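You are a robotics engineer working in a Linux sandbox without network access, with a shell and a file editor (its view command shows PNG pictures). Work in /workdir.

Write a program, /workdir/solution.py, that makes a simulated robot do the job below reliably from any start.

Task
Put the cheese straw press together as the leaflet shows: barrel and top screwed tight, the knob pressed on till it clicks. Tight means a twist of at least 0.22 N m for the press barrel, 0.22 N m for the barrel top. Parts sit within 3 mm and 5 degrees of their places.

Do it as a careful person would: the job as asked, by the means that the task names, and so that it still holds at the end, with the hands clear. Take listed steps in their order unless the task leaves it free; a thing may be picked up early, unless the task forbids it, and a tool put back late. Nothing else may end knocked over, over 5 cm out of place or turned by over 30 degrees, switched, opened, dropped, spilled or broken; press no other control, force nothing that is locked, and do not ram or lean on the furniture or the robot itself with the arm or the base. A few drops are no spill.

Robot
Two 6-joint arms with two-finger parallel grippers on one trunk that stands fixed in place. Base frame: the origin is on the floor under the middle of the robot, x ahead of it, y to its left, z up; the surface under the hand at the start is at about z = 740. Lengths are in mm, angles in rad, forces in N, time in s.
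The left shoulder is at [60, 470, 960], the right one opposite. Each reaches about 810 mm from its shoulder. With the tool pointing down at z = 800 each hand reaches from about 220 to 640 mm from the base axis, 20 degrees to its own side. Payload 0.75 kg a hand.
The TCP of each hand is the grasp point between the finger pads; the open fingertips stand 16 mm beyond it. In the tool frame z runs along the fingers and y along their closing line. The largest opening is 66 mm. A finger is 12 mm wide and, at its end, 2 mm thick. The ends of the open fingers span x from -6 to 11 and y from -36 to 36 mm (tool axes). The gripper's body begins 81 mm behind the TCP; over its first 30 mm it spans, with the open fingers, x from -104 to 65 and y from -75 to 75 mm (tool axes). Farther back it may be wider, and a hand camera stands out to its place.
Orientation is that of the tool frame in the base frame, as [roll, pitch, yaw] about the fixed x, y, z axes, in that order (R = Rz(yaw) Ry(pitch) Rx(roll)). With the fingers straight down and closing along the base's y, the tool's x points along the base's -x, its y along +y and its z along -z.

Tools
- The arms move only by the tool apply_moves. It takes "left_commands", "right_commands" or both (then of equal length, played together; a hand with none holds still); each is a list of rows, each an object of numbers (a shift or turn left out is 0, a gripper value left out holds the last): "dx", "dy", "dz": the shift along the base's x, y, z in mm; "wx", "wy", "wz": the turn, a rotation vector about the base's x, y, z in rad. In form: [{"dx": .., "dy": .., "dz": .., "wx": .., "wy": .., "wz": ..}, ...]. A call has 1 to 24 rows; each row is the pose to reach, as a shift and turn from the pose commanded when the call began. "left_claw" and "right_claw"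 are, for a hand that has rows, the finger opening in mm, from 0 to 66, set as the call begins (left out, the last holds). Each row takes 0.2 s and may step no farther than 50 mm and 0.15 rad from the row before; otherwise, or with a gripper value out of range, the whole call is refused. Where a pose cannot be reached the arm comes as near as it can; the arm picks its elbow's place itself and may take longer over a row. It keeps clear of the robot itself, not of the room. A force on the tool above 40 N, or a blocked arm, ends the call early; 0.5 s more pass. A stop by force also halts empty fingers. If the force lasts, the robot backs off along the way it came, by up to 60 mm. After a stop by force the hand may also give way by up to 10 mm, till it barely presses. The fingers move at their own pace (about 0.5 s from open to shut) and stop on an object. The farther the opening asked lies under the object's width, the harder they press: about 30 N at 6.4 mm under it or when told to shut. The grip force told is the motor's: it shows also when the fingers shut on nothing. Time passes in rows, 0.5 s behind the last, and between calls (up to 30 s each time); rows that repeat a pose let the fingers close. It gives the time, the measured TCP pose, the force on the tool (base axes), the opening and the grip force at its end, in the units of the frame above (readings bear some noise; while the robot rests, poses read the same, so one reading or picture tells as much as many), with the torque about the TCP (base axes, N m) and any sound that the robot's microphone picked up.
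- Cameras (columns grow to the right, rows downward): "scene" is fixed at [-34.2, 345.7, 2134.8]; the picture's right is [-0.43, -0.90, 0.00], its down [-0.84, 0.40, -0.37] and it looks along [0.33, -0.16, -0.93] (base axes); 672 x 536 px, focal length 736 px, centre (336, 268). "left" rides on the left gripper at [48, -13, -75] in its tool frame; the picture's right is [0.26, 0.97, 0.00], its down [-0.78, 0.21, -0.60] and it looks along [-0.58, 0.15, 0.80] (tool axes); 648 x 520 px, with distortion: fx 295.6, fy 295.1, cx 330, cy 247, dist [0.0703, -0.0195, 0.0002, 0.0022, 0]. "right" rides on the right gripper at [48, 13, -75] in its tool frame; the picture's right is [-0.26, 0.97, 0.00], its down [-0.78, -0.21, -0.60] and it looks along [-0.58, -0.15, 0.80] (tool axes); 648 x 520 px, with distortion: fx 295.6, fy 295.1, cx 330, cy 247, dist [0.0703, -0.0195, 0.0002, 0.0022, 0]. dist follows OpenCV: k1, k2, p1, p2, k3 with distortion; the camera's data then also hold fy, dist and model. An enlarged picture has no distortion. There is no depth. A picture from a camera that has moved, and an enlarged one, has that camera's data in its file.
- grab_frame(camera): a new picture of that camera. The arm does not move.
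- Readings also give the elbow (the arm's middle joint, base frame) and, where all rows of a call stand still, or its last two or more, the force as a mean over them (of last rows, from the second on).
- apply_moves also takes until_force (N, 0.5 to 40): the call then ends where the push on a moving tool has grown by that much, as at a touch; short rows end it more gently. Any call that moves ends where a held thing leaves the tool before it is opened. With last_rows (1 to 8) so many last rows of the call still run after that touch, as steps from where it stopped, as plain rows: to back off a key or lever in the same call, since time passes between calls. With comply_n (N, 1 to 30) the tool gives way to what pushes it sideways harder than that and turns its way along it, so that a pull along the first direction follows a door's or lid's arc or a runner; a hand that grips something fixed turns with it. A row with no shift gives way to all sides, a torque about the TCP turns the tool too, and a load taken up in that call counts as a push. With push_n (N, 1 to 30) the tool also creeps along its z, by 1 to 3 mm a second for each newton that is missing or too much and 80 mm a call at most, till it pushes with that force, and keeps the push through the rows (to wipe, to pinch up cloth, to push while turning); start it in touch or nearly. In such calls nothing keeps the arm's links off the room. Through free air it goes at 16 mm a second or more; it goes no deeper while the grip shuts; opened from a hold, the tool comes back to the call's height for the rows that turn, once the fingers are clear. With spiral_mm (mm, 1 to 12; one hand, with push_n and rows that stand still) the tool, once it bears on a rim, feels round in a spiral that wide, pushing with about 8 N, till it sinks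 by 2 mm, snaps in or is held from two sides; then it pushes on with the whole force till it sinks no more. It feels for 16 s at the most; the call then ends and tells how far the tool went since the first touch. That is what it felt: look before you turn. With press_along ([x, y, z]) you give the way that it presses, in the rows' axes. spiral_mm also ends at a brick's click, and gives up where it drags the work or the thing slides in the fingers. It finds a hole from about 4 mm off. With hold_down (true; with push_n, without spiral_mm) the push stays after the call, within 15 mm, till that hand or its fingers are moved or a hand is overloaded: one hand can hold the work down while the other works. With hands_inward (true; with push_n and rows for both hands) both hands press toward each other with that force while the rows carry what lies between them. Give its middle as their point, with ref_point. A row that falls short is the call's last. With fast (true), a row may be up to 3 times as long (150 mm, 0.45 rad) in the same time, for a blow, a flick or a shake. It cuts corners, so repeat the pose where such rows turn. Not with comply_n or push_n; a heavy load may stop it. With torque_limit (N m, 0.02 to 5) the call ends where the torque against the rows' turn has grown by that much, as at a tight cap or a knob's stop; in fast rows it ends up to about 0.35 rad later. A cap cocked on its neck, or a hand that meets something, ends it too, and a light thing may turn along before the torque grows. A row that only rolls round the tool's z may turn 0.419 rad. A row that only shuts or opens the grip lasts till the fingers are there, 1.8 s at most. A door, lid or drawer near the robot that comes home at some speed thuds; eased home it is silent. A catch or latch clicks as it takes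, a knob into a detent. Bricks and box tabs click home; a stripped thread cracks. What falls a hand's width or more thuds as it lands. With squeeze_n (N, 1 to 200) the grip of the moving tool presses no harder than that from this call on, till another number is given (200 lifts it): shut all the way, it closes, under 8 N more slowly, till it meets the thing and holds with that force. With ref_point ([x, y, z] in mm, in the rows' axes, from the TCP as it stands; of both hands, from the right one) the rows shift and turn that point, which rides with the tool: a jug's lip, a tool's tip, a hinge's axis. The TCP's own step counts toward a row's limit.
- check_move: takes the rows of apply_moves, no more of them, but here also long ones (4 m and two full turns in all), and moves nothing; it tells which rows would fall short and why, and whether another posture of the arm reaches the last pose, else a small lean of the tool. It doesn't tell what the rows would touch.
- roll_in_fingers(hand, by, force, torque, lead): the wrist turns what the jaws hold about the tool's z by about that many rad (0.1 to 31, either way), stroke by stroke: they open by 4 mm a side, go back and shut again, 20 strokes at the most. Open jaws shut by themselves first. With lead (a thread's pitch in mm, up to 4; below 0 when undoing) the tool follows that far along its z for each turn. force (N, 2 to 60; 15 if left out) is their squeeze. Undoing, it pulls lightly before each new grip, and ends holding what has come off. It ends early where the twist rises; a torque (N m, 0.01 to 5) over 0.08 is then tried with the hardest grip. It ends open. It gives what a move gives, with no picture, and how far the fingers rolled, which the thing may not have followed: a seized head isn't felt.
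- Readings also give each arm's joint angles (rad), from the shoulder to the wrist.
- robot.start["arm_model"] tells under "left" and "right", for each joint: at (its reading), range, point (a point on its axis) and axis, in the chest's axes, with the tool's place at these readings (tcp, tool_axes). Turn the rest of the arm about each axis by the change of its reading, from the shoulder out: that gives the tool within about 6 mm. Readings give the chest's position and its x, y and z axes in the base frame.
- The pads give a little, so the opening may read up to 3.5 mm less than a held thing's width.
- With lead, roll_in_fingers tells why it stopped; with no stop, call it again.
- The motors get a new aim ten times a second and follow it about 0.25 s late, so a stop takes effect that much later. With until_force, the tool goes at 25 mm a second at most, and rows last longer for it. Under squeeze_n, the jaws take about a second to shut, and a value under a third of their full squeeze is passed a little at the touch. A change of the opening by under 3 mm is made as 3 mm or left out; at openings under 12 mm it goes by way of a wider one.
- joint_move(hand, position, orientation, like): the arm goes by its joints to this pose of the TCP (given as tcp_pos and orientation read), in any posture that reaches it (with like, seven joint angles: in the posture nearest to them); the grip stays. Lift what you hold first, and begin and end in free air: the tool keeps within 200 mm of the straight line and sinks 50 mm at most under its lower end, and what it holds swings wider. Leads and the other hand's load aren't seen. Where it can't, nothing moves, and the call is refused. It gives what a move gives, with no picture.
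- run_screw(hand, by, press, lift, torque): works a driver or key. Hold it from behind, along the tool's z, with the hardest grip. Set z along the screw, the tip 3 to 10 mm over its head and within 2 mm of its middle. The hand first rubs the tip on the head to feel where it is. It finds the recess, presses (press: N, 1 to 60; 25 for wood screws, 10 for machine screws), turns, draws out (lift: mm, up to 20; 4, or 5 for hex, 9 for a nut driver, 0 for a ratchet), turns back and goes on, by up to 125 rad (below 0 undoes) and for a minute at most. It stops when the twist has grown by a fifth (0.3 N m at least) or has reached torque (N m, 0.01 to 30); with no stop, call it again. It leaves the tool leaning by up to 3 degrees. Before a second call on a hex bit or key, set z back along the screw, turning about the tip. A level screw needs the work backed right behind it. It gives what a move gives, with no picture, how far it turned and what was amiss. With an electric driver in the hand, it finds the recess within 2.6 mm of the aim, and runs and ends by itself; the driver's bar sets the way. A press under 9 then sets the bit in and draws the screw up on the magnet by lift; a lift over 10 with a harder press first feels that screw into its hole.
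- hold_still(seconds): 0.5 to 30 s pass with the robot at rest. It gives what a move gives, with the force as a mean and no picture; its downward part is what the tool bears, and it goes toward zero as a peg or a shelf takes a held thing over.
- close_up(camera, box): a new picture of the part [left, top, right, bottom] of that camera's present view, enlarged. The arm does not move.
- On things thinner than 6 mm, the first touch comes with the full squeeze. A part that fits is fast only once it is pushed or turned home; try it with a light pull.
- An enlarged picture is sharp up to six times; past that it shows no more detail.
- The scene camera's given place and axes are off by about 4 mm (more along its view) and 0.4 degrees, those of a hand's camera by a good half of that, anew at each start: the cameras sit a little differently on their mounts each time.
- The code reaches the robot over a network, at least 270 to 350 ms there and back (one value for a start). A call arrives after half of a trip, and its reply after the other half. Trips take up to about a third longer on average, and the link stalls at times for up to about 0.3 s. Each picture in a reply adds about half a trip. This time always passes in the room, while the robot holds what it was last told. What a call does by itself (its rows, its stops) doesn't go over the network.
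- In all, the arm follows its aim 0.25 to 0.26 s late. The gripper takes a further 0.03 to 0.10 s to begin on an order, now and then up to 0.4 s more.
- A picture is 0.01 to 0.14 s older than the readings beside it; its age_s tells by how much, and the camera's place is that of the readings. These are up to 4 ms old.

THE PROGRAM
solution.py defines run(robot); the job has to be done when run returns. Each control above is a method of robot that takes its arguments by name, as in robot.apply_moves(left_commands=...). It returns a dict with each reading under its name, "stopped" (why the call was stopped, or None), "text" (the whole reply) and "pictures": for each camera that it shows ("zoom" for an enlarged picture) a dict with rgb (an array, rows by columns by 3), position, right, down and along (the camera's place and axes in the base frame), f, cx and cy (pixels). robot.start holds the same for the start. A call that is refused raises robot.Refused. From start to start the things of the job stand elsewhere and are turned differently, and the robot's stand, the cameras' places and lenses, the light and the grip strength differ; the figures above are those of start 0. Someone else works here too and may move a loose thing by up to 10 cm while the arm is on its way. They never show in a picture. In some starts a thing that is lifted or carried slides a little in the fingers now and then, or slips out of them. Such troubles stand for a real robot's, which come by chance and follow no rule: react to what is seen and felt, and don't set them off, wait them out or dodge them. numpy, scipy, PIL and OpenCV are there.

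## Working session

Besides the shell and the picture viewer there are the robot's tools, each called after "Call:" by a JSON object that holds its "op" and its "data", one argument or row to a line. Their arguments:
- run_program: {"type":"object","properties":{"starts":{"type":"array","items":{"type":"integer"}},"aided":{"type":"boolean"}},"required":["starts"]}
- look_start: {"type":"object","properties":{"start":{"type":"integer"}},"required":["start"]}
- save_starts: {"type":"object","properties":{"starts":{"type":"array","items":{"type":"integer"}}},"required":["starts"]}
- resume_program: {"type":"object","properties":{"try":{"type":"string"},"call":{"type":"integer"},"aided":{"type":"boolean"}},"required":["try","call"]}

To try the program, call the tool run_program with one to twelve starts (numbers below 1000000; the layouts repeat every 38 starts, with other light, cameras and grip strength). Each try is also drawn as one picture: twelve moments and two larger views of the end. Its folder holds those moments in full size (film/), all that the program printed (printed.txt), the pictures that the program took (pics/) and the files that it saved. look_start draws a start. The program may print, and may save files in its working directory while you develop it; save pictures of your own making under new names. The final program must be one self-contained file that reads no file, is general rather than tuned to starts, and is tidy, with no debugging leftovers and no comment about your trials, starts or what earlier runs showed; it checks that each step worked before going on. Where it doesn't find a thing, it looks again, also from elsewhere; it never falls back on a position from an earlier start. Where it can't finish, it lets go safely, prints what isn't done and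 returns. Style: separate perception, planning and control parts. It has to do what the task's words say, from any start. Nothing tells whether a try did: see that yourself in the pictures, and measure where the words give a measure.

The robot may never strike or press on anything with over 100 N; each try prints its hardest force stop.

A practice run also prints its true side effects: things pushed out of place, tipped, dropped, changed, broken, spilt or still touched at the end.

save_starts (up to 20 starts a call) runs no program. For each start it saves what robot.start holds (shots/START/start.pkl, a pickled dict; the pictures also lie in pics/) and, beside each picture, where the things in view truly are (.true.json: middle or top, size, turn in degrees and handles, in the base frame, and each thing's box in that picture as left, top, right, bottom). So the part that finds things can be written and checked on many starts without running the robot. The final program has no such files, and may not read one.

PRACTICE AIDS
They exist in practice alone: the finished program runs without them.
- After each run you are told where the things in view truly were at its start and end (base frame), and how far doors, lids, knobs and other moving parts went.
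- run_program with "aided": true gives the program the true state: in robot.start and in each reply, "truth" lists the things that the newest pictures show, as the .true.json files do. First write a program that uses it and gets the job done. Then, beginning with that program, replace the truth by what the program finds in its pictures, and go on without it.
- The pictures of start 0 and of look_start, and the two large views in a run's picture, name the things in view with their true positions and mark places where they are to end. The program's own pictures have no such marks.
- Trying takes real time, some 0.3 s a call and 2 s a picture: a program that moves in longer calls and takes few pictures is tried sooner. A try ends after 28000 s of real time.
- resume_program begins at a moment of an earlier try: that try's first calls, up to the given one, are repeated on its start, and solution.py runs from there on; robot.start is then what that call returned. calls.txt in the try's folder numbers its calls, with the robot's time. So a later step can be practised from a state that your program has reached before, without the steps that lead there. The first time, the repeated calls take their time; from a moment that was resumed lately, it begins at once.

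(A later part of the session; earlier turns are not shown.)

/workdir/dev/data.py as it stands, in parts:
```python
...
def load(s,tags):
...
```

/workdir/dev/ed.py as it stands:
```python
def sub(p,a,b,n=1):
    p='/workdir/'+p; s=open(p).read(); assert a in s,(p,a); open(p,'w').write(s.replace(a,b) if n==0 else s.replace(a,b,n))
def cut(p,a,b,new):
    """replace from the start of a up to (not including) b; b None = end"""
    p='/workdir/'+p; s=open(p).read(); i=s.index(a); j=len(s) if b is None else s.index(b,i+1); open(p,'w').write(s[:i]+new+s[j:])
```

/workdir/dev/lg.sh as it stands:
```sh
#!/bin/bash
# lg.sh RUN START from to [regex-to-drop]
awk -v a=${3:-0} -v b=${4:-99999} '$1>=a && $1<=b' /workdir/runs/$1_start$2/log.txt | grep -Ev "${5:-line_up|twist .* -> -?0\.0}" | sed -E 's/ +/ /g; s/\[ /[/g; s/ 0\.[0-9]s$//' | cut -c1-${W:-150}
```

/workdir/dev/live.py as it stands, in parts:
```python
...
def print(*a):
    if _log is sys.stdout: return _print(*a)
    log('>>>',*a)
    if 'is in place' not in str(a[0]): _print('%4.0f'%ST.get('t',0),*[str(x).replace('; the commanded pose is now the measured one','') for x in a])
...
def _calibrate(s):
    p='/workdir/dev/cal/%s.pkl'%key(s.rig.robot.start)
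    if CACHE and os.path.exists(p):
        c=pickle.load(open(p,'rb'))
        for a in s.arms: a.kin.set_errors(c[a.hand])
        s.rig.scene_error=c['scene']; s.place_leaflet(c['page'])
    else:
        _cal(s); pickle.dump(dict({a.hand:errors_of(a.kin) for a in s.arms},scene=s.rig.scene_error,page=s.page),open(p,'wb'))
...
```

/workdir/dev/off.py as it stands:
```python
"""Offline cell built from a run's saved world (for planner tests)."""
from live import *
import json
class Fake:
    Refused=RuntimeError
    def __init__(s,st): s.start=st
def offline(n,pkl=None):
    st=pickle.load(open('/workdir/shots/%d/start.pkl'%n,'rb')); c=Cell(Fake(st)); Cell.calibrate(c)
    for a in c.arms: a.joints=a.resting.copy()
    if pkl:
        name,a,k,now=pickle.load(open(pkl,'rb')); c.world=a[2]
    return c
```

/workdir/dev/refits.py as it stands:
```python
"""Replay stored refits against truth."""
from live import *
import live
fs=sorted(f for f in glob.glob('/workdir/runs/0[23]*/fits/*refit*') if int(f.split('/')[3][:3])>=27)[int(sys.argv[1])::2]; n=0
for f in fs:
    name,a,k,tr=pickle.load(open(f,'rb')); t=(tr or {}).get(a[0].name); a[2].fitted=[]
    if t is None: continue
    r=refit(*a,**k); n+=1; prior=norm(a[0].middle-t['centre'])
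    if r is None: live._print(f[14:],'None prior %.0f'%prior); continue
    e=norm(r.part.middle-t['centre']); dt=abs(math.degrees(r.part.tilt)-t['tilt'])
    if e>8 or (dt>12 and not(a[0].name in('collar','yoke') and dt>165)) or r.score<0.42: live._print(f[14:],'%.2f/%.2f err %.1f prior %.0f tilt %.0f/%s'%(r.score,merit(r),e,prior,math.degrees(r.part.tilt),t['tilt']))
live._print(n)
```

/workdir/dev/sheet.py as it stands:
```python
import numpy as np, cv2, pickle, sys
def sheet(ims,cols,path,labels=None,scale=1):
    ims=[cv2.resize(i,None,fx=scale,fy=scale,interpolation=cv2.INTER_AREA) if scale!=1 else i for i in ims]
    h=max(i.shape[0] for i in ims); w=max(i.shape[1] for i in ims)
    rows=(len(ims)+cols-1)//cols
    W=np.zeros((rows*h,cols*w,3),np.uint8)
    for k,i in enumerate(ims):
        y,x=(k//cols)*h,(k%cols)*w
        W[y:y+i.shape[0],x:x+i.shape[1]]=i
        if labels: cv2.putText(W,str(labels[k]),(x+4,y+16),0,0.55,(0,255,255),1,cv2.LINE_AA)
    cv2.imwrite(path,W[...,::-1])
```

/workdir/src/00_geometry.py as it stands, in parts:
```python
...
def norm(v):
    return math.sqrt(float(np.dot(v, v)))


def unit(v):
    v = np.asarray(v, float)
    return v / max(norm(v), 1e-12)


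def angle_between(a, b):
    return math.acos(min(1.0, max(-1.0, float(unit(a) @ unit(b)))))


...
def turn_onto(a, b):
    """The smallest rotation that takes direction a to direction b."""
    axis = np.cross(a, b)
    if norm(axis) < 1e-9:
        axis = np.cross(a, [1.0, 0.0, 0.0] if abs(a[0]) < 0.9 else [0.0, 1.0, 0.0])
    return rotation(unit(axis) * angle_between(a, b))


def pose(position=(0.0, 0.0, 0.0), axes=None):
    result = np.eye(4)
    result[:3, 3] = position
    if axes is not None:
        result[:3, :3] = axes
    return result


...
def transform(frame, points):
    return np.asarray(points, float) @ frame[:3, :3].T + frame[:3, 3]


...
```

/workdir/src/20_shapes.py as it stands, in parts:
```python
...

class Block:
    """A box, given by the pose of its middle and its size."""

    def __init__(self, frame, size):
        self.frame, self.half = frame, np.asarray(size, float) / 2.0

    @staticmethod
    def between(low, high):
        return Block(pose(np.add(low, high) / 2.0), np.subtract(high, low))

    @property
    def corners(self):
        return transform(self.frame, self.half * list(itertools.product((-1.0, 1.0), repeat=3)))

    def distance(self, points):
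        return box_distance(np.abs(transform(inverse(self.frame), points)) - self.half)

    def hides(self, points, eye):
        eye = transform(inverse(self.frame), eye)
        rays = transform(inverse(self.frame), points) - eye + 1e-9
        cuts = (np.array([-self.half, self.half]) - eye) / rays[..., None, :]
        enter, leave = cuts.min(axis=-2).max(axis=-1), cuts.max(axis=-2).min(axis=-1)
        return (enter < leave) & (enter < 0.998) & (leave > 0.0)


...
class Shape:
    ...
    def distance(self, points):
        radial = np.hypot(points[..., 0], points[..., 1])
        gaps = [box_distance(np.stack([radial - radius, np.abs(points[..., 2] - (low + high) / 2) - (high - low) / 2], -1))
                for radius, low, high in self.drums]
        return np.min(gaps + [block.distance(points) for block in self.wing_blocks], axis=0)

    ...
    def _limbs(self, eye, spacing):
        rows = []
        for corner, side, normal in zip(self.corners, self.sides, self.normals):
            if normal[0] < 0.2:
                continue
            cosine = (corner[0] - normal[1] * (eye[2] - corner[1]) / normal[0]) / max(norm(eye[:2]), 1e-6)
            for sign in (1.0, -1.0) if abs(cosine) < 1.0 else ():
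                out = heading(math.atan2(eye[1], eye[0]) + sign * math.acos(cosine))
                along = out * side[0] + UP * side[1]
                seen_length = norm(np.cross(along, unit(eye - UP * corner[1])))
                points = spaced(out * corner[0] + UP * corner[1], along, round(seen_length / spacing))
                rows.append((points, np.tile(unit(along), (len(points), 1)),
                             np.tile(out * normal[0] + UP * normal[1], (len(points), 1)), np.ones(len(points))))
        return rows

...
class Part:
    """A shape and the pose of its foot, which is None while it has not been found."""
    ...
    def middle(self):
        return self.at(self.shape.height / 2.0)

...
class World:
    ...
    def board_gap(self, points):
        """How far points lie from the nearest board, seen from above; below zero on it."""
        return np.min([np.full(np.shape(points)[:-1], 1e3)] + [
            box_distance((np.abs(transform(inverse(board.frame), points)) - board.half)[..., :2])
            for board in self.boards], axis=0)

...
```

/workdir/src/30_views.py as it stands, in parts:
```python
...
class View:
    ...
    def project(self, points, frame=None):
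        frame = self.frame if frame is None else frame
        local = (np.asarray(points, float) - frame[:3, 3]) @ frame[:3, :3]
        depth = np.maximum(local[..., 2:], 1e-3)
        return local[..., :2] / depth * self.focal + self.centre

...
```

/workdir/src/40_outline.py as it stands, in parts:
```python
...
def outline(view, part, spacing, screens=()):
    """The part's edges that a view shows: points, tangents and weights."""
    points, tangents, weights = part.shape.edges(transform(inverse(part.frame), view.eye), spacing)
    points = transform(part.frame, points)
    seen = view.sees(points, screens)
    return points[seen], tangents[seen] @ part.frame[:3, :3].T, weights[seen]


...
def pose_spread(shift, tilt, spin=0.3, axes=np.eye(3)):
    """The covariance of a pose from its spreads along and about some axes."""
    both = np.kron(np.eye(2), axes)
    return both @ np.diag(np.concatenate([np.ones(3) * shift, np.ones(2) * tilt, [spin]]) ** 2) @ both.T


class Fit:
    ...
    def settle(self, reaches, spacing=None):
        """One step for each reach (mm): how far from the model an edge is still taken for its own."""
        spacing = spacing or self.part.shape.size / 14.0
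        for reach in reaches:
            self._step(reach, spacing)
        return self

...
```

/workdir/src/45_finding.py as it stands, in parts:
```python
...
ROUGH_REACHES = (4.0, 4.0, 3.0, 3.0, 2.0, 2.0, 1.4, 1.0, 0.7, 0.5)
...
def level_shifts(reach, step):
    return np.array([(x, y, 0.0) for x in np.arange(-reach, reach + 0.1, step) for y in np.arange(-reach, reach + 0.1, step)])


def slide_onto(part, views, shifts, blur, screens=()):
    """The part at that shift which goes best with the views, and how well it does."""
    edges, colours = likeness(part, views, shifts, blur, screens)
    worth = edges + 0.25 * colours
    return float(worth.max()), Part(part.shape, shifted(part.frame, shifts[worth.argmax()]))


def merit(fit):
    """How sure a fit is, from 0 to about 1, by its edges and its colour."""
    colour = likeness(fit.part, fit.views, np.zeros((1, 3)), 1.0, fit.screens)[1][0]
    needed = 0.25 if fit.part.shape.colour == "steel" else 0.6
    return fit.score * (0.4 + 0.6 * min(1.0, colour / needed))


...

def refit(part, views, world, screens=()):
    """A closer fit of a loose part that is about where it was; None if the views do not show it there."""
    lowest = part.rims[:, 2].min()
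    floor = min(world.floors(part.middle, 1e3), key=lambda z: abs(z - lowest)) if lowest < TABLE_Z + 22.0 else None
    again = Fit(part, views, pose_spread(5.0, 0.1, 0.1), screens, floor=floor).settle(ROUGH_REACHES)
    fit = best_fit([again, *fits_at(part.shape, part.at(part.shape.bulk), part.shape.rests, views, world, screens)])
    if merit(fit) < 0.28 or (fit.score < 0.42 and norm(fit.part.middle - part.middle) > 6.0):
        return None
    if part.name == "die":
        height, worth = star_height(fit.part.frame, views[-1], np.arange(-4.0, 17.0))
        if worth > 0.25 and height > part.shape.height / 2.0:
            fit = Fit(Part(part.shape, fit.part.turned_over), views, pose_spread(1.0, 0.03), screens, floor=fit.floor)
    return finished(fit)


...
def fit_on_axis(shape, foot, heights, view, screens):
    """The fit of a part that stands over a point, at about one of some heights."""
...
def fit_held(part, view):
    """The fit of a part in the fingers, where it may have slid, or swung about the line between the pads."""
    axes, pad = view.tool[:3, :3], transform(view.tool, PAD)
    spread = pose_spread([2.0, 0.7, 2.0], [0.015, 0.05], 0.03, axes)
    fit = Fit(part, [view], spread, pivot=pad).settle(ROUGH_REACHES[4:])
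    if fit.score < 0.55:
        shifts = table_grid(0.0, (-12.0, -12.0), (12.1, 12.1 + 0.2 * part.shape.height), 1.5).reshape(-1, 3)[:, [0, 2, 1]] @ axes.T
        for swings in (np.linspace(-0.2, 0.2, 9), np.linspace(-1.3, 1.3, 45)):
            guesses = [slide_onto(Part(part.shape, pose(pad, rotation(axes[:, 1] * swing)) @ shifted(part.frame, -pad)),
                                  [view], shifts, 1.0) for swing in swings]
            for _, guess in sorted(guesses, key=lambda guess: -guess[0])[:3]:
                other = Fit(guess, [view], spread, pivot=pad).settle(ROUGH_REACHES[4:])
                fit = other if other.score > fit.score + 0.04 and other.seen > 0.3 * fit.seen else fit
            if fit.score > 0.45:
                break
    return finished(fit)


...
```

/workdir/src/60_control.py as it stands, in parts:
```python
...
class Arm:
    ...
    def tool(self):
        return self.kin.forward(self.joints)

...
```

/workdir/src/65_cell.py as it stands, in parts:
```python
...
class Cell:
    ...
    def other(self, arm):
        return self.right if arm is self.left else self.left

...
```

View /tmp/s.png

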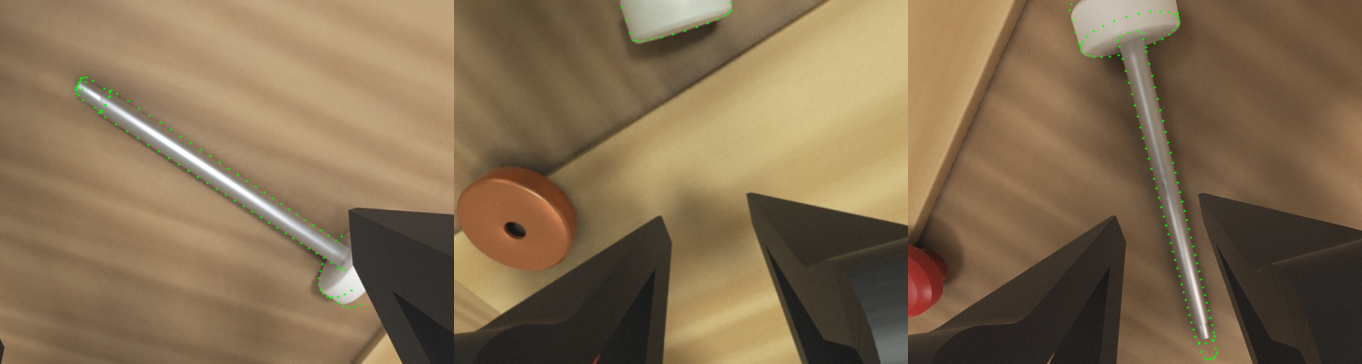

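```bash
cd /workdir && cat > /tmp/e.py <<'E'
import sys; sys.path.insert(0,'/workdir/dev')
from ed import *
sub('src/45_finding.py','''def refit(part''','''def lowered(fit, world):
    """One view hardly tells how high the end of a lying rod is: with nothing under it, it is on the floor."""
    part = fit.part
    rod = np.linspace(part.at(0.0), part.at(part.shape.height), 12)
    edge = world.board_gap(rod)
    if edge.min() < 12.0 and edge.max() > -12.0 or any(other.distance(rod).min() < 20.0 for other in fit.screens):
        return fit
    axis = part.frame[:3, 2]
    axes = turn_onto(axis, unit(axis * [1.0, 1.0, 0.0]) + UP / math.tan(part.shape.lying)) @ part.frame[:3, :3]
    guess = slide_onto(Part(part.shape, pose(part.at(0.0), axes)), fit.views, level_shifts(3.0, 1.5), 1.5, fit.screens)[1]
    return Fit(guess, fit.views, pose_spread(3.0, 0.005, 0.1), fit.screens, floor=fit.floor).settle(ROUGH_REACHES)


def refit(part''')
sub('src/45_finding.py','''    if part.name == "die":
        height, worth = star''','''    if part.name == "plunger" and fit.part.tilt > 1.0 and abs(fit.part.tilt - part.shape.lying) > 0.03:
        fit = lowered(fit, world)
    if part.name == "die":
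        height, worth = star''')
sub('dev/refits.py',"'/workdir/runs/0[23]*/fits/*refit*')","'/workdir/runs/0[2-9]*/fits/*refit_'+(sys.argv[2:]+[''])[0]+'*')")
sub('dev/refits.py',"or r.score<0.42:","or r.score<0.42 or (len(sys.argv)>2 and t['tilt']>20):")
E
python /tmp/e.py; (python dev/refits.py 0 plunger > /tmp/r0.txt 2>&1 & python dev/refits.py 1 plunger > /tmp/r1.txt 2>&1; wait); cat /tmp/r0.txt /tmp/r1.txt | sort
```

```text
027_start4/fits/172_refit_plunger.pkl 0.53/0.53 err 3.7 prior 2 tilt 96/96
027_start8/fits/027_refit_plunger.pkl 0.73/0.73 err 3.8 prior 4 tilt 81/81
029_start10/fits/169_refit_plunger.pkl 0.73/0.73 err 4.3 prior 3 tilt 96/96
029_start10/fits/191_refit_plunger.pkl 0.64/0.64 err 2.9 prior 4 tilt 97/96
029_start10/fits/200_refit_plunger.pkl 0.73/0.73 err 4.3 prior 3 tilt 96/96
029_start10/fits/207_refit_plunger.pkl 0.73/0.73 err 4.4 prior 4 tilt 96/96
029_start10/fits/214_refit_plunger.pkl 0.72/0.72 err 4.2 prior 4 tilt 96/96
029_start10/fits/221_refit_plunger.pkl 0.73/0.73 err 4.1 prior 4 tilt 96/96
029_start10/fits/228_refit_plunger.pkl 0.73/0.73 err 4.6 prior 4 tilt 96/96
029_start10/fits/235_refit_plunger.pkl 0.72/0.72 err 4.2 prior 5 tilt 96/96
029_start13/fits/213_refit_plunger.pkl 0.67/0.67 err 8.2 prior 9 tilt 96/96
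030_start10/fits/149_refit_plunger.pkl 0.57/0.57 err 3.0 prior 3 tilt 96/96
030_start10/fits/151_refit_plunger.pkl 0.64/0.64 err 3.0 prior 6 tilt 97/96
030_start10/fits/153_refit_plunger.pkl 0.56/0.56 err 2.9 prior 3 tilt 96/96
030_start10/fits/171_refit_plunger.pkl 0.64/0.64 err 3.3 prior 6 tilt 97/96
030_start10/fits/173_refit_plunger.pkl 0.69/0.69 err 3.1 prior 3 tilt 96/96
030_start10/fits/182_refit_plunger.pkl 0.72/0.72 err 4.2 prior 3 tilt 96/96
030_start10/fits/189_refit_plunger.pkl 0.74/0.74 err 4.4 prior 4 tilt 96/96
030_start10/fits/196_refit_plunger.pkl 0.73/0.73 err 4.3 prior 4 tilt 96/96
030_start10/fits/203_refit_plunger.pkl 0.73/0.73 err 4.2 prior 4 tilt 96/96
030_start10/fits/210_refit_plunger.pkl 0.70/0.70 err 4.4 prior 4 tilt 96/96
030_start10/fits/217_refit_plunger.pkl 0.72/0.72 err 4.5 prior 4 tilt 96/96
030_start11/fits/193_refit_plunger.pkl 0.75/0.75 err 4.2 prior 3 tilt 96/96
030_start11/fits/209_refit_plunger.pkl 0.69/0.69 err 2.4 prior 4 tilt 96/96
031_start10/fits/166_refit_plunger.pkl 0.69/0.55 err 4.1 prior 3 tilt 96/96
031_start10/fits/184_refit_plunger.pkl 0.31/0.31 err 4.8 prior 33 tilt 96/96
031_start10/fits/186_refit_plunger.pkl 0.29/0.29 err 4.3 prior 5 tilt 97/96
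031_start10/fits/189_refit_plunger.pkl 0.56/0.56 err 2.5 prior 150 tilt 96/96
031_start10/fits/192_refit_plunger.pkl 0.29/0.29 err 4.2 prior 3 tilt 96/96
031_start10/fits/195_refit_plunger.pkl 0.53/0.53 err 3.5 prior 151 tilt 96/96
031_start10/fits/198_refit_plunger.pkl 0.49/0.49 err 3.3 prior 3 tilt 97/96
031_start10/fits/207_refit_plunger.pkl 0.53/0.53 err 3.2 prior 151 tilt 96/96
031_start10/fits/210_refit_plunger.pkl 0.30/0.30 err 4.4 prior 3 tilt 97/96
031_start10/fits/213_refit_plunger.pkl 0.60/0.60 err 2.4 prior 151 tilt 96/96
031_start10/fits/216_refit_plunger.pkl 0.59/0.59 err 3.6 prior 11 tilt 97/96
031_start10/fits/219_refit_plunger.pkl 0.51/0.51 err 1.9 prior 149 tilt 96/96
031_start10/fits/221_refit_plunger.pkl 0.66/0.66 err 3.0 prior 2 tilt 96/96
031_start42/fits/082_refit_plunger.pkl 0.24/0.24 err 2.4 prior 2 tilt 96/96
031_start42/fits/218_refit_plunger.pkl 0.34/0.34 err 5.2 prior 17 tilt 96/96
031_start42/fits/220_refit_plunger.pkl 0.62/0.62 err 3.7 prior 6 tilt 96/96
031_start46/fits/080_refit_plunger.pkl 0.69/0.69 err 3.7 prior 4 tilt 82/81
44
45
```

```bash
cd /workdir && cat > dev/plung.py <<'E'
from live import *
import live
fs=sorted(f for f in glob.glob('/workdir/runs/0[2-9]*/fits/*_plunger.pkl') if int(f.split('/')[3][:3])>=29); out={}
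for f in fs:
    name,a,k,tr=pickle.load(open(f,'rb')); t=(tr or {}).get('plunger')
    if t is None or name=='still': continue
    r=globals()[name](*a,**k)
    out.setdefault(name,[]).append((0,0,0,f[14:]) if r is None else (round(merit(r),2),round(norm(r.part.middle-t['centre']),1),round(math.degrees(r.part.tilt)-t['tilt']),f[14:36]))
for n,v in out.items(): live._print(n,len(v),'median',np.median([x[0] for x in v]),np.median([x[1] for x in v]),'\n  low',sorted(v)[:7],'\n  err',sorted(v,key=lambda x:-x[1])[:4])
E
python dev/plung.py | sed 's/np.float64//g' ; cat > /tmp/e.py <<'E'
import sys; sys.path.insert(0,'/workdir/dev')
from ed import *
sub('src/20_shapes.py','''            cosine = (corner[0] - normal[1]''','''            weight = ROD_WEIGHT if corner[0] < 6.0 else 1.0
            cosine = (corner[0] - normal[1]''')
sub('src/20_shapes.py','''(len(points), 1)), np.ones(len(points))))''','''(len(points), 1)), np.full(len(points), weight)))''')
sub('src/20_shapes.py','''class Block:''','''ROD_WEIGHT = 0.4  # a bright rod mirrors the table, so its outline is not sure to show


class Block:''')
E
python /tmp/e.py; python dev/plung.py | sed 's/np.float64//g'
```

```text
refit 73 median 0.73 4.1 
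  low [((0.24), 2.4, 0, '031_start42/fits/082_r'), ((0.29), 4.2, 0, '031_start10/fits/192_r'), ((0.29), 4.3, 1, '031_start10/fits/186_r'), ((0.3), 4.4, 1, '031_start10/fits/210_r'), ((0.31), 4.8, 0, '031_start10/fits/184_r'), ((0.34), 5.2, 0, '031_start42/fits/218_r'), ((0.49), 3.3, 1, '031_start10/fits/198_r')] 
  err [((0.67), 8.2, 0, '029_start13/fits/213_r'), ((0.51), 7.4, 0, '030_start45/fits/201_r'), ((0.81), 5.7, 0, '029_start13/fits/230_r'), ((0.73), 5.7, 1, '031_start39/fits/209_r')]
fit_on_axis 33 median 0.42 5.2 
  low [((0.12), 351.1, -95, '029_start10/fits/226_f'), ((0.12), 354.3, -96, '030_start10/fits/194_f'), ((0.13), 351.5, -95, '029_start10/fits/198_f'), ((0.13), 352.3, -95, '029_start10/fits/219_f'), ((0.13), 352.8, -95, '029_start10/fits/233_f'), ((0.14), 352.1, -95, '029_start10/fits/205_f'), ((0.14), 352.5, -95, '029_start10/fits/212_f')] 
  err [((0.14), 491.9, -96, '031_start10/fits/204_f'), ((0.16), 355.8, -95, '030_start10/fits/180_f'), ((0.15), 354.6, -96, '030_start10/fits/208_f'), ((0.14), 354.5, -96, '030_start10/fits/187_f')]
fit_held 62 median 0.73 3.75 
  low [((0.25), 29.1, -14, '031_start10/fits/175_f'), ((0.25), 46.1, 28, '031_start10/fits/177_f'), ((0.43), 7.6, 1, '029_start13/fits/219_f'), ((0.49), 7.5, 0, '030_start45/fits/209_f'), ((0.5), 1.4, -1, '030_start11/fits/217_f'), ((0.54), 5.5, 1, '029_start7/fits/178_fi'), ((0.58), 4.9, -1, '030_start18/fits/160_f')] 
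  err [((0.25), 46.1, 28, '031_start10/fits/177_f'), ((0.25), 29.1, -14, '031_start10/fits/175_f'), ((0.43), 7.6, 1, '029_start13/fits/219_f'), ((0.49), 7.5, 0, '030_start45/fits/209_f')]
refit 73 median 0.72 3.7 
  low [((0.32), 5.1, 0, '031_start42/fits/218_r'), ((0.44), 2.2, 0, '031_start10/fits/184_r'), ((0.46), 3.3, 1, '031_start10/fits/198_r'), ((0.48), 3.5, 1, '031_start10/fits/210_r'), ((0.49), 3.3, 1, '031_start10/fits/186_r'), ((0.49), 3.4, 1, '031_start10/fits/192_r'), ((0.51), 1.9, 0, '031_start10/fits/219_r')] 
  err [((0.59), 8.1, 0, '029_start13/fits/213_r'), ((0.54), 7.4, 0, '030_start45/fits/201_r'), ((0.8), 5.7, 0, '029_start13/fits/230_r'), ((0.65), 5.7, 1, '031_start39/fits/209_r')]
fit_on_axis 33 median 0.41 5.2 
  low [((0.13), 351.1, -96, '029_start10/fits/226_f'), ((0.13), 351.3, -95, '029_start10/fits/205_f'), ((0.14), 351.2, -95, '029_start10/fits/212_f'), ((0.14), 352.1, -95, '029_start10/fits/233_f'), ((0.14), 354.7, -96, '030_start10/fits/187_f'), ((0.14), 492.0, -96, '031_start10/fits/204_f'), ((0.15), 351.5, -95, '029_start10/fits/198_f')] 
  err [((0.14), 492.0, -96, '031_start10/fits/204_f'), ((0.17), 355.7, -95, '030_start10/fits/180_f'), ((0.15), 354.9, -96, '030_start10/fits/194_f'), ((0.14), 354.7, -96, '030_start10/fits/187_f')]
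fit_held 62 median 0.715 3.75 
  low [((0.23), 28.6, 2, '031_start10/fits/175_f'), ((0.25), 46.1, 28, '031_start10/fits/177_f'), ((0.46), 3.1, 1, '031_start39/fits/217_f'), ((0.5), 3.2, 0, '031_start46/fits/088_f'), ((0.52), 2.3, -2, '030_start11/fits/217_f'), ((0.52), 3.6, 1, '031_start42/fits/226_f'), ((0.54), 4.4, 0, '030_start18/fits/160_f')] 
  err [((0.25), 46.1, 28, '031_start10/fits/177_f'), ((0.23), 28.6, 2, '031_start10/fits/175_f'), ((0.55), 13.7, -1, '031_start10/fits/229_f'), ((0.55), 8.3, 1, '029_start13/fits/219_f')]
```

```bash
cd /workdir && cat > /tmp/t.py <<'E'
import sys; sys.path.insert(0,'/workdir/dev')
from live import *
from sheet import sheet
import live
fs=sorted(f for f in glob.glob('/workdir/runs/0[2-9]*/fits/*fit_on_axis_plunger.pkl') if int(f.split('/')[3][:3])>=27); v=[]
for f in fs:
    name,a,k,tr=pickle.load(open(f,'rb')); r=fit_on_axis(*a,**k); t=tr.get('plunger')
    if t and t['tilt']<10: v.append((round(float(merit(r)),2),round(float(r.part.middle[2]-t['centre'][2]),1),f[14:30]))
print(sorted(v))
ims=[]
for f in ('031_start10/fits/175','031_start10/fits/177','031_start10/fits/229','031_start10/fits/227'):
    name,a,k,tr=pickle.load(open('runs/%s_fit_held_plunger.pkl'%f,'rb'))
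    r=fit_held(*a); v=a[1]; im=v.rgb.copy(); print(a[0].middle-tr['plunger']['centre'],r.part.middle-tr['plunger']['centre'],r.score)
    for p,c in ((a[0],(255,0,0)),(r.part,(0,255,0))):
        P,T,W=outline(v,p,p.shape.size/20,())
        for x in v.project(P): cv2.circle(im,tuple((x*16).round().astype(int)),14,c,-1,cv2.LINE_AA,4)
    ims.append(im)
sheet(ims,2,'/tmp/s.png',['']*4,scale=0.7)
E
python /tmp/t.py; dev/lg.sh 031 10 355 395
```

```text
[(0.15, 14.9, '027_start7/fits/'), (0.39, 0.4, '031_start10/fits'), (0.39, 0.4, '031_start46/fits'), (0.4, 2.0, '031_start39/fits'), (0.41, -0.3, '031_start40/fits'), (0.41, 1.9, '027_start6/fits/'), (0.42, -0.6, '027_start1/fits/'), (0.42, 0.2, '029_start12/fits'), (0.42, 1.6, '031_start43/fits'), (0.43, -0.4, '029_start13/fits'), (0.43, -0.4, '030_start11/fits'), (0.43, -0.4, '030_start16/fits'), (0.43, 0.8, '027_start5/fits/'), (0.44, -0.4, '027_start3/fits/'), (0.44, -0.2, '027_start4/fits/'), (0.44, 0.3, '027_start8/fits/'), (0.44, 0.4, '031_start38/fits'), (0.44, 0.7, '030_start44/fits'), (0.44, 0.8, '029_start7/fits/'), (0.44, 0.9, '029_start15/fits'), (0.44, 1.0, '030_start17/fits'), (0.45, -0.3, '031_start42/fits'), (0.45, 0.4, '031_start41/fits'), (0.45, 0.8, '027_start9/fits/'), (0.45, 0.9, '030_start45/fits'), (0.45, 1.3, '029_start14/fits'), (0.45, 1.3, '030_start19/fits'), (0.46, 0.9, '030_start18/fits'), (0.46, 1.4, '027_start7/fits/')]
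[ 6.4 28.  -2.3] [ 5.6 27.8 -3.4] 0.3218724460516919
[27.3 -6.5 -9.8] [ 27.   -1.6 -37.3] 0.45703623166796586
[ 0.1 -1.1 -1. ] [ -4.3 -12.8   2.5] 0.549486671167261
 359 #166 refit plunger 0.70/0.56 [627.3 -57.4 760.5] err [2.7 -2.8 -1.3] tilt 96.2/96
 359 #166 plan_any_grasp plunger right 5.5 [2.4 6. 0. ] [0.7 0.9 1.2 -0.7 0.5 1.3]
 370 #171 still plunger True 0.46 [0.1 0.2 0.1]
 373 #172 advance right z 768 [-0.3 -0.3 -0.8] [] F [-6.7 -6.1 2.3] Mz 0.06 op 55.9
 375 #173 grip right True 39.8 40.2 N 33.0
 377 #174 lay_down
 377 #175 fit_held plunger 0.33/0.23 [624.4 -61.3 801.2] err [5.3 27.3 -3.7] tilt 99.1/97
 377 #175 hold right [1.8 0.3 7.2] lean 139.6
 383 #177 fit_held plunger 0.44/0.24 [357.6 -222.9 807.4] err [27. -2.3 -36.1] tilt 114.9/88
 383 #177 hold right [1.3 1.9 5. ] lean 159.1
 388 #179 advance right z 764 [0.7 0.5 5.7] [1.5] F [-6.9 -9.2 11.9] Mz 0.31 op 39.8
 390 #180 advance right z 764 [1.3 1.2 5.4] [4.] F [-6.7 -7.7 14.4] Mz 0.46 op 39.8
 394 #182 plan_fitting_grasp plunger None
 394 #182 plan_moving_grasp plunger right 2.2 [1.4 60. 0. ] [0.4 0.2 2.2 0.4 0.7 1.6]Traceback (most recent call last):
  File "/tmp/t.py", line 12, in <module>
    name,a,k,tr=pickle.load(open('runs/%s_fit_held_plunger.pkl'%f,'rb'))
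                            ~~~~^^^^^^^^^^^^^^^^^^^^^^^^^^^^^^^^^^^^^^^
FileNotFoundError: [Errno 2] No such file or directory: 'runs/031_start10/fits/227_fit_held_plunger.pkl'
```

View /tmp/s.png

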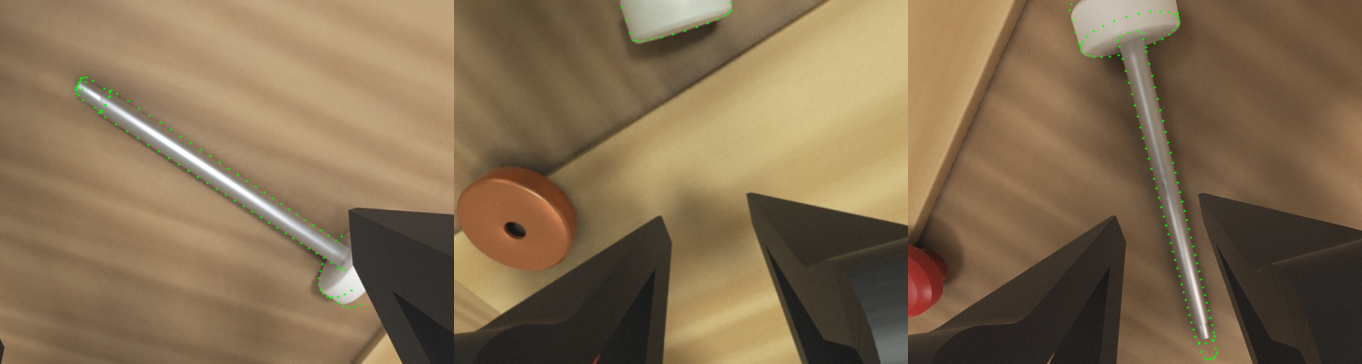

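```bash
cd /workdir && sed -i "s#,'031_start10/fits/227'##; s/^for f in fs:/for f in fs[:0]:/; s/sheet(ims,2/sheet(ims,3/" /tmp/t.py && python /tmp/t.py
```

```text
[]
[ 6.4 28.  -2.3] [ 5.6 27.8 -3.4] 0.3218724460516919
[27.3 -6.5 -9.8] [ 27.   -1.6 -37.3] 0.45703623166796586
[ 0.1 -1.1 -1. ] [ -4.3 -12.8   2.5] 0.549486671167261
```

View /tmp/s.png

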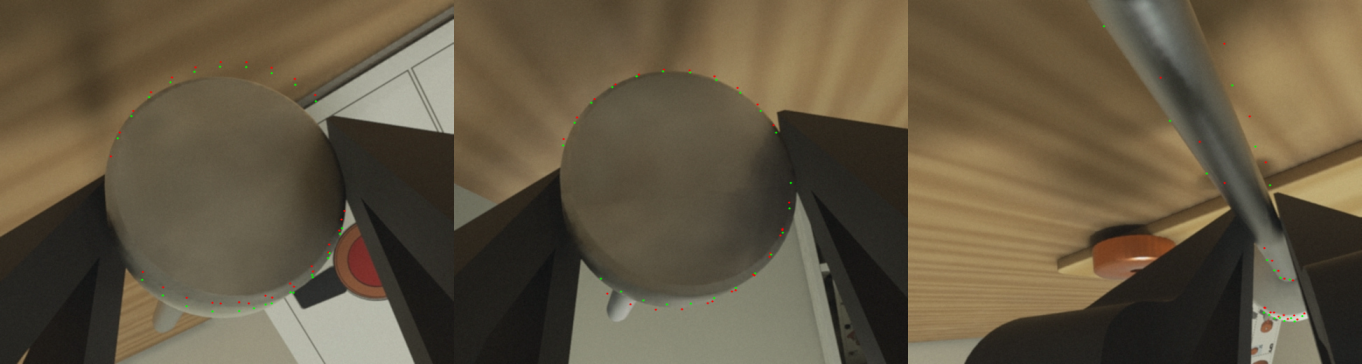

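```bash
cd /workdir && cat > dev/helds.py <<'E'
from live import *
import live
fs=sorted(f for f in glob.glob('/workdir/runs/0[2-9]*/fits/*fit_held*.pkl') if int(f.split('/')[3][:3])>=27)[int(sys.argv[1])::2]; n=0
for f in fs:
    name,a,k,tr=pickle.load(open(f,'rb')); t=(tr or {}).get(a[0].name)
    if t is None: continue
    r=fit_held(*a,**k); n+=1; e=r.part.middle-t['centre']; dt=math.degrees(r.part.tilt)-t['tilt']
    if norm(e)>8.5 or abs(e[2])>4.5 or (abs(dt)>5 and abs(dt)<170) or r.score<0.4: live._print(f[14:],'%.2f'%r.score,e,'prior',a[0].middle-t['centre'],'tilt %.0f/%.0f/%s'%(math.degrees(a[0].tilt),math.degrees(r.part.tilt),t['tilt']))
live._print(n)
E
cat > /tmp/e.py <<'E'
import sys; sys.path.insert(0,'/workdir/dev')
from ed import *
sub('src/45_finding.py','''                fit = other if other.score > fit.score + 0.04 and other.seen > 0.3 * fit.seen else fit
''','''                if other.seen > 0.3 * fit.seen and worth(other) > worth(fit):
                    fit = other
''')
sub('src/45_finding.py','''    axes, pad = view.tool[:3, :3], transform(view.tool, PAD)
''','''    def worth(each):
        return each.score - min(0.15, 0.012 * norm(each.part.middle - part.middle) + 0.2 * angle_between(
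            each.part.frame[:3, 2], part.frame[:3, 2]))

    axes, pad = view.tool[:3, :3], transform(view.tool, PAD)
''')
E
python /tmp/e.py; (python dev/helds.py 0 > /tmp/r0.txt 2>&1 & python dev/helds.py 1 > /tmp/r1.txt 2>&1; wait); cat /tmp/r0.txt /tmp/r1.txt | sort
```

```text
031_start10/fits/175_fit_held_plunger.pkl 0.35 [ 5.3 27.2 -3.5] prior [ 6.4 28.  -2.3] tilt 97/99/97
031_start10/fits/177_fit_held_plunger.pkl 0.46 [ 27.   -1.6 -37.3] prior [27.3 -6.5 -9.8] tilt 95/116/88
230
231
```

```bash
cd /workdir && sed -i 's/c.world=a\[2\]$/c.world=a[2]; c.world.fitted=[]/' dev/off.py && (python dev/rnd.py 1 150 > /tmp/r0.txt 2>&1 & python dev/rnd.py 2 150 > /tmp/r1.txt 2>&1; wait); cat /tmp/r0.txt /tmp/r1.txt | sed 's/np.str_//g'
```

```text
3 die T0 at [659. -70.] dir 0 reach 721 near plunger 149 leaflet 26 ['NOGRASP']
6 collar T90 at [609.  -7.] dir -25 reach 719 near top 51 leaflet 37 ['NOGRASP']
[(('barrel', 0, True), 14), (('barrel', 88, True), 27), (('barrel', 180, True), 19), (('collar', 0, True), 20), (('collar', 90, False), 1), (('collar', 90, True), 22), (('die', 0, False), 1), (('die', 0, True), 30), (('die', 180, True), 22), (('knob', 0, True), 17), (('knob', 62, True), 17), (('knob', 180, True), 14), (('plunger', 0, True), 16), (('plunger', 96, True), 35), (('ring', 0, True), 21), (('ring', 90, True), 12), (('ring', 180, True), 25), (('top', 0, True), 31), (('top', 180, True), 31), (('yoke', 0, True), 37)]
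11 collar T0 at [625.   1.] dir 0 reach 736 near ring 102 leaflet 66 ['NOGRASP']
5 yoke T0 at [ 420. -194.] dir 0 reach 450 near collar 53 leaflet 203 ['NOGRASP']
[(('barrel', 0, True), 14), (('barrel', 88, True), 25), (('barrel', 180, True), 10), (('collar', 0, False), 1), (('collar', 0, True), 24), (('collar', 90, True), 24), (('die', 0, True), 27), (('die', 180, True), 21), (('knob', 0, True), 10), (('knob', 62, True), 12), (('knob', 180, True), 18), (('plunger', 0, True), 12), (('plunger', 96, True), 37), (('ring', 0, True), 18), (('ring', 90, True), 15), (('ring', 180, True), 15), (('top', 0, True), 26), (('top', 180, True), 13), (('yoke', 0, False), 1), (('yoke', 0, True), 57)]
```

Call:
{"op": "run_program", "data": {
  "starts": [39,47,48,49,50,51,52,53],
  "aided": true
}}

```text
start 39: the program ran to its end; ended at 1162 s after 544 calls; force stops 0; side effects: none; picture: runs/039_start39/film.png
truly, at the start (base frame, mm): press foot ring middle [491.0, 119.0, 758.0], turned -80.0 degrees; star die middle [445.0, 43.0, 746.0], turned -83.0 degrees; plunger middle [619.0, -193.0, 822.0], turned -167.0 degrees; finger yoke middle [334.0, 137.0, 745.0], turned -160.0 degrees; stop collar middle [306.0, -229.0, 759.0], turned -71.0 degrees; press barrel middle [570.0, 495.0, 805.0], turned 132.0 degrees; barrel top middle [370.0, -117.0, 758.0], turned 59.0 degrees; palm knob middle [586.0, 48.0, 755.0], turned 43.0 degrees; maple board middle [441.0, -162.0, 745.0], turned -85.0 degrees
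truly, at the end (base frame, mm): press foot ring middle [342.0, 58.0, 758.0], turned -159.0 degrees; star die middle [342.0, 58.0, 759.0], turned -169.0 degrees; plunger middle [342.0, 58.0, 837.0], turned -176.0 degrees; finger yoke middle [342.0, 58.0, 858.0], turned 144.0 degrees; stop collar middle [342.0, 58.0, 889.0], turned -55.0 degrees; press barrel middle [342.0, 58.0, 820.0], turned 0.0 degrees; barrel top middle [342.0, 58.0, 871.0], turned 144.0 degrees; palm knob middle [342.0, 58.0, 923.0], turned -93.0 degrees; maple board middle [470.0, 467.0, 745.0], turned -85.0 degrees
 332 The barrel is tight at 0.36 N m.
 366 Trouble with the plunger: the right hand has met something.
 567 Trouble with the plunger: there is no free way for the right arm.
 956 The top is tight at 0.40 N m.
1156 The press is put together.
1162 cpu 79 calls 544 MB 236

start 47: the program ran to its end; ended at 1129 s after 526 calls; force stops 0; side effects: none; picture: runs/039_start47/film.png
truly, at the start (base frame, mm): press foot ring middle [476.0, 105.0, 758.0], turned -84.0 degrees; star die middle [589.0, 375.0, 756.0], turned -62.0 degrees; plunger middle [558.0, 92.0, 822.0], turned -70.0 degrees; finger yoke middle [435.0, 609.0, 753.0], turned 144.0 degrees; stop collar middle [394.0, 61.0, 749.0], turned 72.0 degrees; press barrel middle [331.0, 253.0, 795.0], turned 42.0 degrees; barrel top middle [316.0, -240.0, 758.0], turned 149.0 degrees; palm knob middle [491.0, -265.0, 765.0], turned -30.0 degrees; maple board middle [452.0, -148.0, 745.0], turned -99.0 degrees; maple board middle [454.0, 474.0, 745.0], turned -84.0 degrees; leaflet middle [775.0, 113.0, 873.0], turned -92.0 degrees
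truly, at the end (base frame, mm): press foot ring middle [429.0, 129.0, 758.0], turned -143.0 degrees; plunger middle [429.0, 130.0, 837.0], turned -78.0 degrees; finger yoke middle [429.0, 129.0, 858.0], turned 136.0 degrees; stop collar middle [429.0, 129.0, 889.0], turned 118.0 degrees; press barrel middle [429.0, 129.0, 820.0], turned -43.0 degrees; barrel top middle [429.0, 129.0, 871.0], turned -175.0 degrees; palm knob middle [429.0, 130.0, 923.0], turned 26.0 degrees; maple board middle [454.0, 474.0, 745.0], turned -84.0 degrees
 477 The barrel is tight at 0.35 N m.
 880 The top is tight at 0.50 N m.
1124 The press is put together.
1129 cpu 40 calls 526 MB 240

start 48: the program ran to its end; ended at 1159 s after 542 calls; force stops 0; side effects: none; picture: runs/039_start48/film.png
truly, at the start (base frame, mm): press foot ring middle [475.0, 160.0, 758.0], turned -104.0 degrees; star die middle [604.0, 199.0, 746.0], turned -48.0 degrees; plunger middle [701.0, -83.0, 753.0], turned -110.0 degrees; finger yoke middle [471.0, 621.0, 754.0], turned -76.0 degrees; stop collar middle [327.0, 121.0, 749.0], turned 138.0 degrees; press barrel middle [597.0, 564.0, 805.0], turned -107.0 degrees; barrel top middle [485.0, -208.0, 758.0], turned -151.0 degrees; palm knob middle [530.0, -124.0, 765.0], turned -123.0 degrees; maple board middle [431.0, -87.0, 745.0], turned -97.0 degrees
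truly, at the end (base frame, mm): press foot ring middle [457.0, 170.0, 758.0], turned 147.0 degrees; finger yoke middle [457.0, 170.0, 858.0], turned 149.0 degrees; stop collar middle [457.0, 170.0, 889.0], turned -180.0 degrees; press barrel middle [457.0, 170.0, 820.0], turned 93.0 degrees; barrel top middle [457.0, 170.0, 871.0], turned -147.0 degrees; palm knob middle [457.0, 170.0, 923.0], turned -17.0 degrees; maple board middle [451.0, 492.0, 745.0], turned -91.0 degrees
 507 The barrel is tight at 0.42 N m.
 992 The top is tight at 0.34 N m.
1154 The press is put together.
1159 cpu 45 calls 542 MB 240

start 49: the program ran to its end; ended at 1255 s after 578 calls; force stops 1, the hardest at 40 N; side effects: none; picture: runs/039_start49/film.png
truly, at the start (base frame, mm): press foot ring middle [496.0, 71.0, 758.0], turned -120.0 degrees; star die middle [406.0, 197.0, 751.0], turned -127.0 degrees; plunger middle [714.0, -249.0, 753.0], turned 85.0 degrees; finger yoke middle [338.0, 302.0, 755.0], turned -31.0 degrees; stop collar middle [347.0, -129.0, 759.0], turned 137.0 degrees; press barrel middle [642.0, 350.0, 766.0], turned -92.0 degrees; barrel top middle [431.0, -46.0, 755.0], turned 12.0 degrees; palm knob middle [416.0, -321.0, 755.0], turned 165.0 degrees; maple board middle [427.0, 349.0, 745.0], turned -81.0 degrees; maple board middle [447.0, -187.0, 745.0], turned -96.0 degrees
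truly, at the end (base frame, mm): press foot ring middle [392.0, 109.0, 758.0], turned 133.0 degrees; star die middle [392.0, 109.0, 759.0], turned 166.0 degrees; plunger middle [392.0, 109.0, 837.0], turned -168.0 degrees; finger yoke middle [392.0, 109.0, 858.0], turned -25.0 degrees; stop collar middle [392.0, 109.0, 889.0], turned -147.0 degrees; press barrel middle [392.0, 109.0, 820.0], turned 78.0 degrees; barrel top middle [392.0, 109.0, 871.0], turned 72.0 degrees; palm knob middle [392.0, 109.0, 923.0], turned -165.0 degrees; maple board middle [427.0, 349.0, 745.0], turned -81.0 degrees
 592 Trouble with the barrel: the left hand was stopped: stopped in row 8 (left hand): the force on the tool passed its limit at 40 N (the readings are from after the stop).
 639 The barrel is tight at 0.40 N m.
1063 The top is tight at 0.33 N m.
1250 The press is put together.
1255 cpu 42 calls 578 MB 241

start 50: the program ran to its end; ended at 1172 s after 544 calls; force stops 0; side effects: none; picture: runs/039_start50/film.png
truly, at the start (base frame, mm): press foot ring middle [435.0, 96.0, 758.0], turned -90.0 degrees; star die middle [531.0, 338.0, 756.0], turned -107.0 degrees; plunger middle [457.0, 3.0, 822.0], turned -18.0 degrees; finger yoke middle [471.0, 184.0, 745.0], turned 5.0 degrees; stop collar middle [417.0, -145.0, 759.0], turned 160.0 degrees; press barrel middle [321.0, 434.0, 805.0], turned 111.0 degrees; barrel top middle [551.0, 84.0, 748.0], turned -176.0 degrees; palm knob middle [502.0, -205.0, 765.0], turned -37.0 degrees; maple board middle [415.0, -209.0, 745.0], turned -80.0 degrees; maple board middle [398.0, 419.0, 745.0], turned -89.0 degrees
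truly, at the end (base frame, mm): press foot ring middle [385.0, 114.0, 758.0], turned -146.0 degrees; finger yoke middle [385.0, 114.0, 858.0], turned -25.0 degrees; stop collar middle [386.0, 114.0, 889.0], turned -117.0 degrees; press barrel middle [385.0, 114.0, 820.0], turned -17.0 degrees; barrel top middle [385.0, 114.0, 871.0], turned 90.0 degrees; palm knob middle [385.0, 114.0, 923.0], turned 44.0 degrees; maple board middle [398.0, 419.0, 745.0], turned -89.0 degrees
 532 The barrel is tight at 0.34 N m.
 633 Trouble with the yoke: the left hand was stopped: stopped in row 21 (left hand): the held thing left the tool.
 956 The top is tight at 0.45 N m.
1166 The press is put together.
1172 cpu 37 calls 544 MB 236

start 51: the program ran to its end; ended at 1248 s after 712 calls; force stops 0; side effects: none; picture: runs/039_start51/film.png
truly, at the start (base frame, mm): press foot ring middle [435.0, 250.0, 758.0], turned -93.0 degrees; star die middle [331.0, 196.0, 746.0], turned -75.0 degrees; plunger middle [391.0, -289.0, 753.0], turned 136.0 degrees; finger yoke middle [462.0, 660.0, 755.0], turned -177.0 degrees; stop collar middle [443.0, 83.0, 749.0], turned -126.0 degrees; press barrel middle [340.0, 338.0, 795.0], turned 148.0 degrees; barrel top middle [548.0, 267.0, 748.0], turned 43.0 degrees; palm knob middle [417.0, 144.0, 755.0], turned -34.0 degrees; maple board middle [439.0, -57.0, 745.0], turned -93.0 degrees; maple board middle [410.0, 579.0, 745.0], turned -78.0 degrees; leaflet middle [764.0, 248.0, 873.0], turned -103.0 degrees
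truly, at the end (base frame, mm): press foot ring middle [489.0, 403.0, 758.0], turned -65.0 degrees; star die middle [331.0, 196.0, 746.0], turned -75.0 degrees; plunger middle [391.0, -289.0, 753.0], turned 136.0 degrees; finger yoke middle [462.0, 660.0, 755.0], turned -177.0 degrees; stop collar middle [443.0, 83.0, 749.0], turned -126.0 degrees; press barrel middle [340.0, 338.0, 795.0], turned 148.0 degrees; barrel top middle [548.0, 267.0, 748.0], turned 43.0 degrees; palm knob middle [417.0, 144.0, 755.0], turned -34.0 degrees; maple board middle [410.0, 579.0, 745.0], turned -78.0 degrees
 370 Trouble with the ring: the ring cannot be stood where both hands reach it.
 513 Trouble with the ring: the ring cannot be stood where both hands reach it.
 657 Trouble with the ring: the ring cannot be stood where both hands reach it.
 799 Trouble with the ring: the ring cannot be stood where both hands reach it.
 938 Trouble with the ring: the ring cannot be stood where both hands reach it.
1094 Trouble with the ring: the ring cannot be stood where both hands reach it.
1240 Trouble with the ring: the ring cannot be stood where both hands reach it.
1240 Stopping: the ring could not be put on.  Not done: ring, die, barrel, plunger, yoke, top, collar, knob.
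1248 cpu 92 calls 712 MB 229

start 52: the program ran to its end; ended at 1146 s after 533 calls; force stops 0; side effects: none; picture: runs/039_start52/film.png
truly, at the start (base frame, mm): press foot ring middle [465.0, 195.0, 758.0], turned -73.0 degrees; star die middle [504.0, 331.0, 746.0], turned -141.0 degrees; plunger middle [421.0, 95.0, 822.0], turned -170.0 degrees; finger yoke middle [560.0, 469.0, 755.0], turned -156.0 degrees; stop collar middle [559.0, -91.0, 759.0], turned 129.0 degrees; press barrel middle [359.0, 317.0, 795.0], turned 47.0 degrees; barrel top middle [354.0, -108.0, 758.0], turned -45.0 degrees; palm knob middle [525.0, 60.0, 755.0], turned 134.0 degrees; maple board middle [430.0, -110.0, 745.0], turned -89.0 degrees; maple board middle [458.0, 525.0, 745.0], turned -87.0 degrees
truly, at the end (base frame, mm): press foot ring middle [345.0, 197.0, 758.0], turned -133.0 degrees; finger yoke middle [345.0, 197.0, 858.0], turned 160.0 degrees; stop collar middle [345.0, 196.0, 889.0], turned 137.0 degrees; press barrel middle [345.0, 197.0, 820.0], turned -56.0 degrees; barrel top middle [345.0, 197.0, 871.0], turned -47.0 degrees; palm knob middle [345.0, 196.0, 923.0], turned 171.0 degrees; maple board middle [458.0, 525.0, 745.0], turned -87.0 degrees
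 298 Trouble with the barrel: the left hand was stopped: stopped in row 5 (left hand): the held thing left the tool.
 546 The barrel is tight at 0.33 N m.
 910 The top is tight at 0.45 N m.
1044 Trouble with the knob: the left hand was stopped: stopped in row 6 (left hand): the held thing left the tool.
1141 The press is put together.
1146 cpu 38 calls 533 MB 243

start 53: the program ran to its end; ended at 1096 s after 496 calls; force stops 0; side effects: none; picture: runs/039_start53/film.png
truly, at the start (base frame, mm): press foot ring middle [452.0, 58.0, 758.0], turned -103.0 degrees; star die middle [283.0, 311.0, 756.0], turned 4.0 degrees; plunger middle [430.0, -168.0, 832.0], turned 124.0 degrees; finger yoke middle [393.0, 436.0, 755.0], turned 148.0 degrees; stop collar middle [408.0, -51.0, 749.0], turned -19.0 degrees; press barrel middle [275.0, 168.0, 766.0], turned 169.0 degrees; barrel top middle [615.0, 113.0, 748.0], turned 110.0 degrees; palm knob middle [609.0, -140.0, 765.0], turned -86.0 degrees; maple board middle [483.0, -221.0, 745.0], turned -85.0 degrees; maple board middle [426.0, 340.0, 745.0], turned -98.0 degrees
truly, at the end (base frame, mm): press foot ring middle [401.0, 163.0, 758.0], turned -169.0 degrees; star die middle [400.0, 163.0, 759.0], turned -75.0 degrees; plunger middle [400.0, 163.0, 837.0], turned 172.0 degrees; finger yoke middle [401.0, 162.0, 858.0], turned 162.0 degrees; stop collar middle [400.0, 163.0, 889.0], turned -6.0 degrees; press barrel middle [401.0, 163.0, 820.0], turned -177.0 degrees; barrel top middle [401.0, 163.0, 871.0], turned -27.0 degrees; palm knob middle [400.0, 163.0, 923.0], turned -38.0 degrees; maple board middle [426.0, 340.0, 745.0], turned -98.0 degrees
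 522 The barrel is tight at 0.32 N m.
 898 The top is tight at 0.49 N m.
1090 The press is put together.
1096 cpu 37 calls 496 MB 236
```

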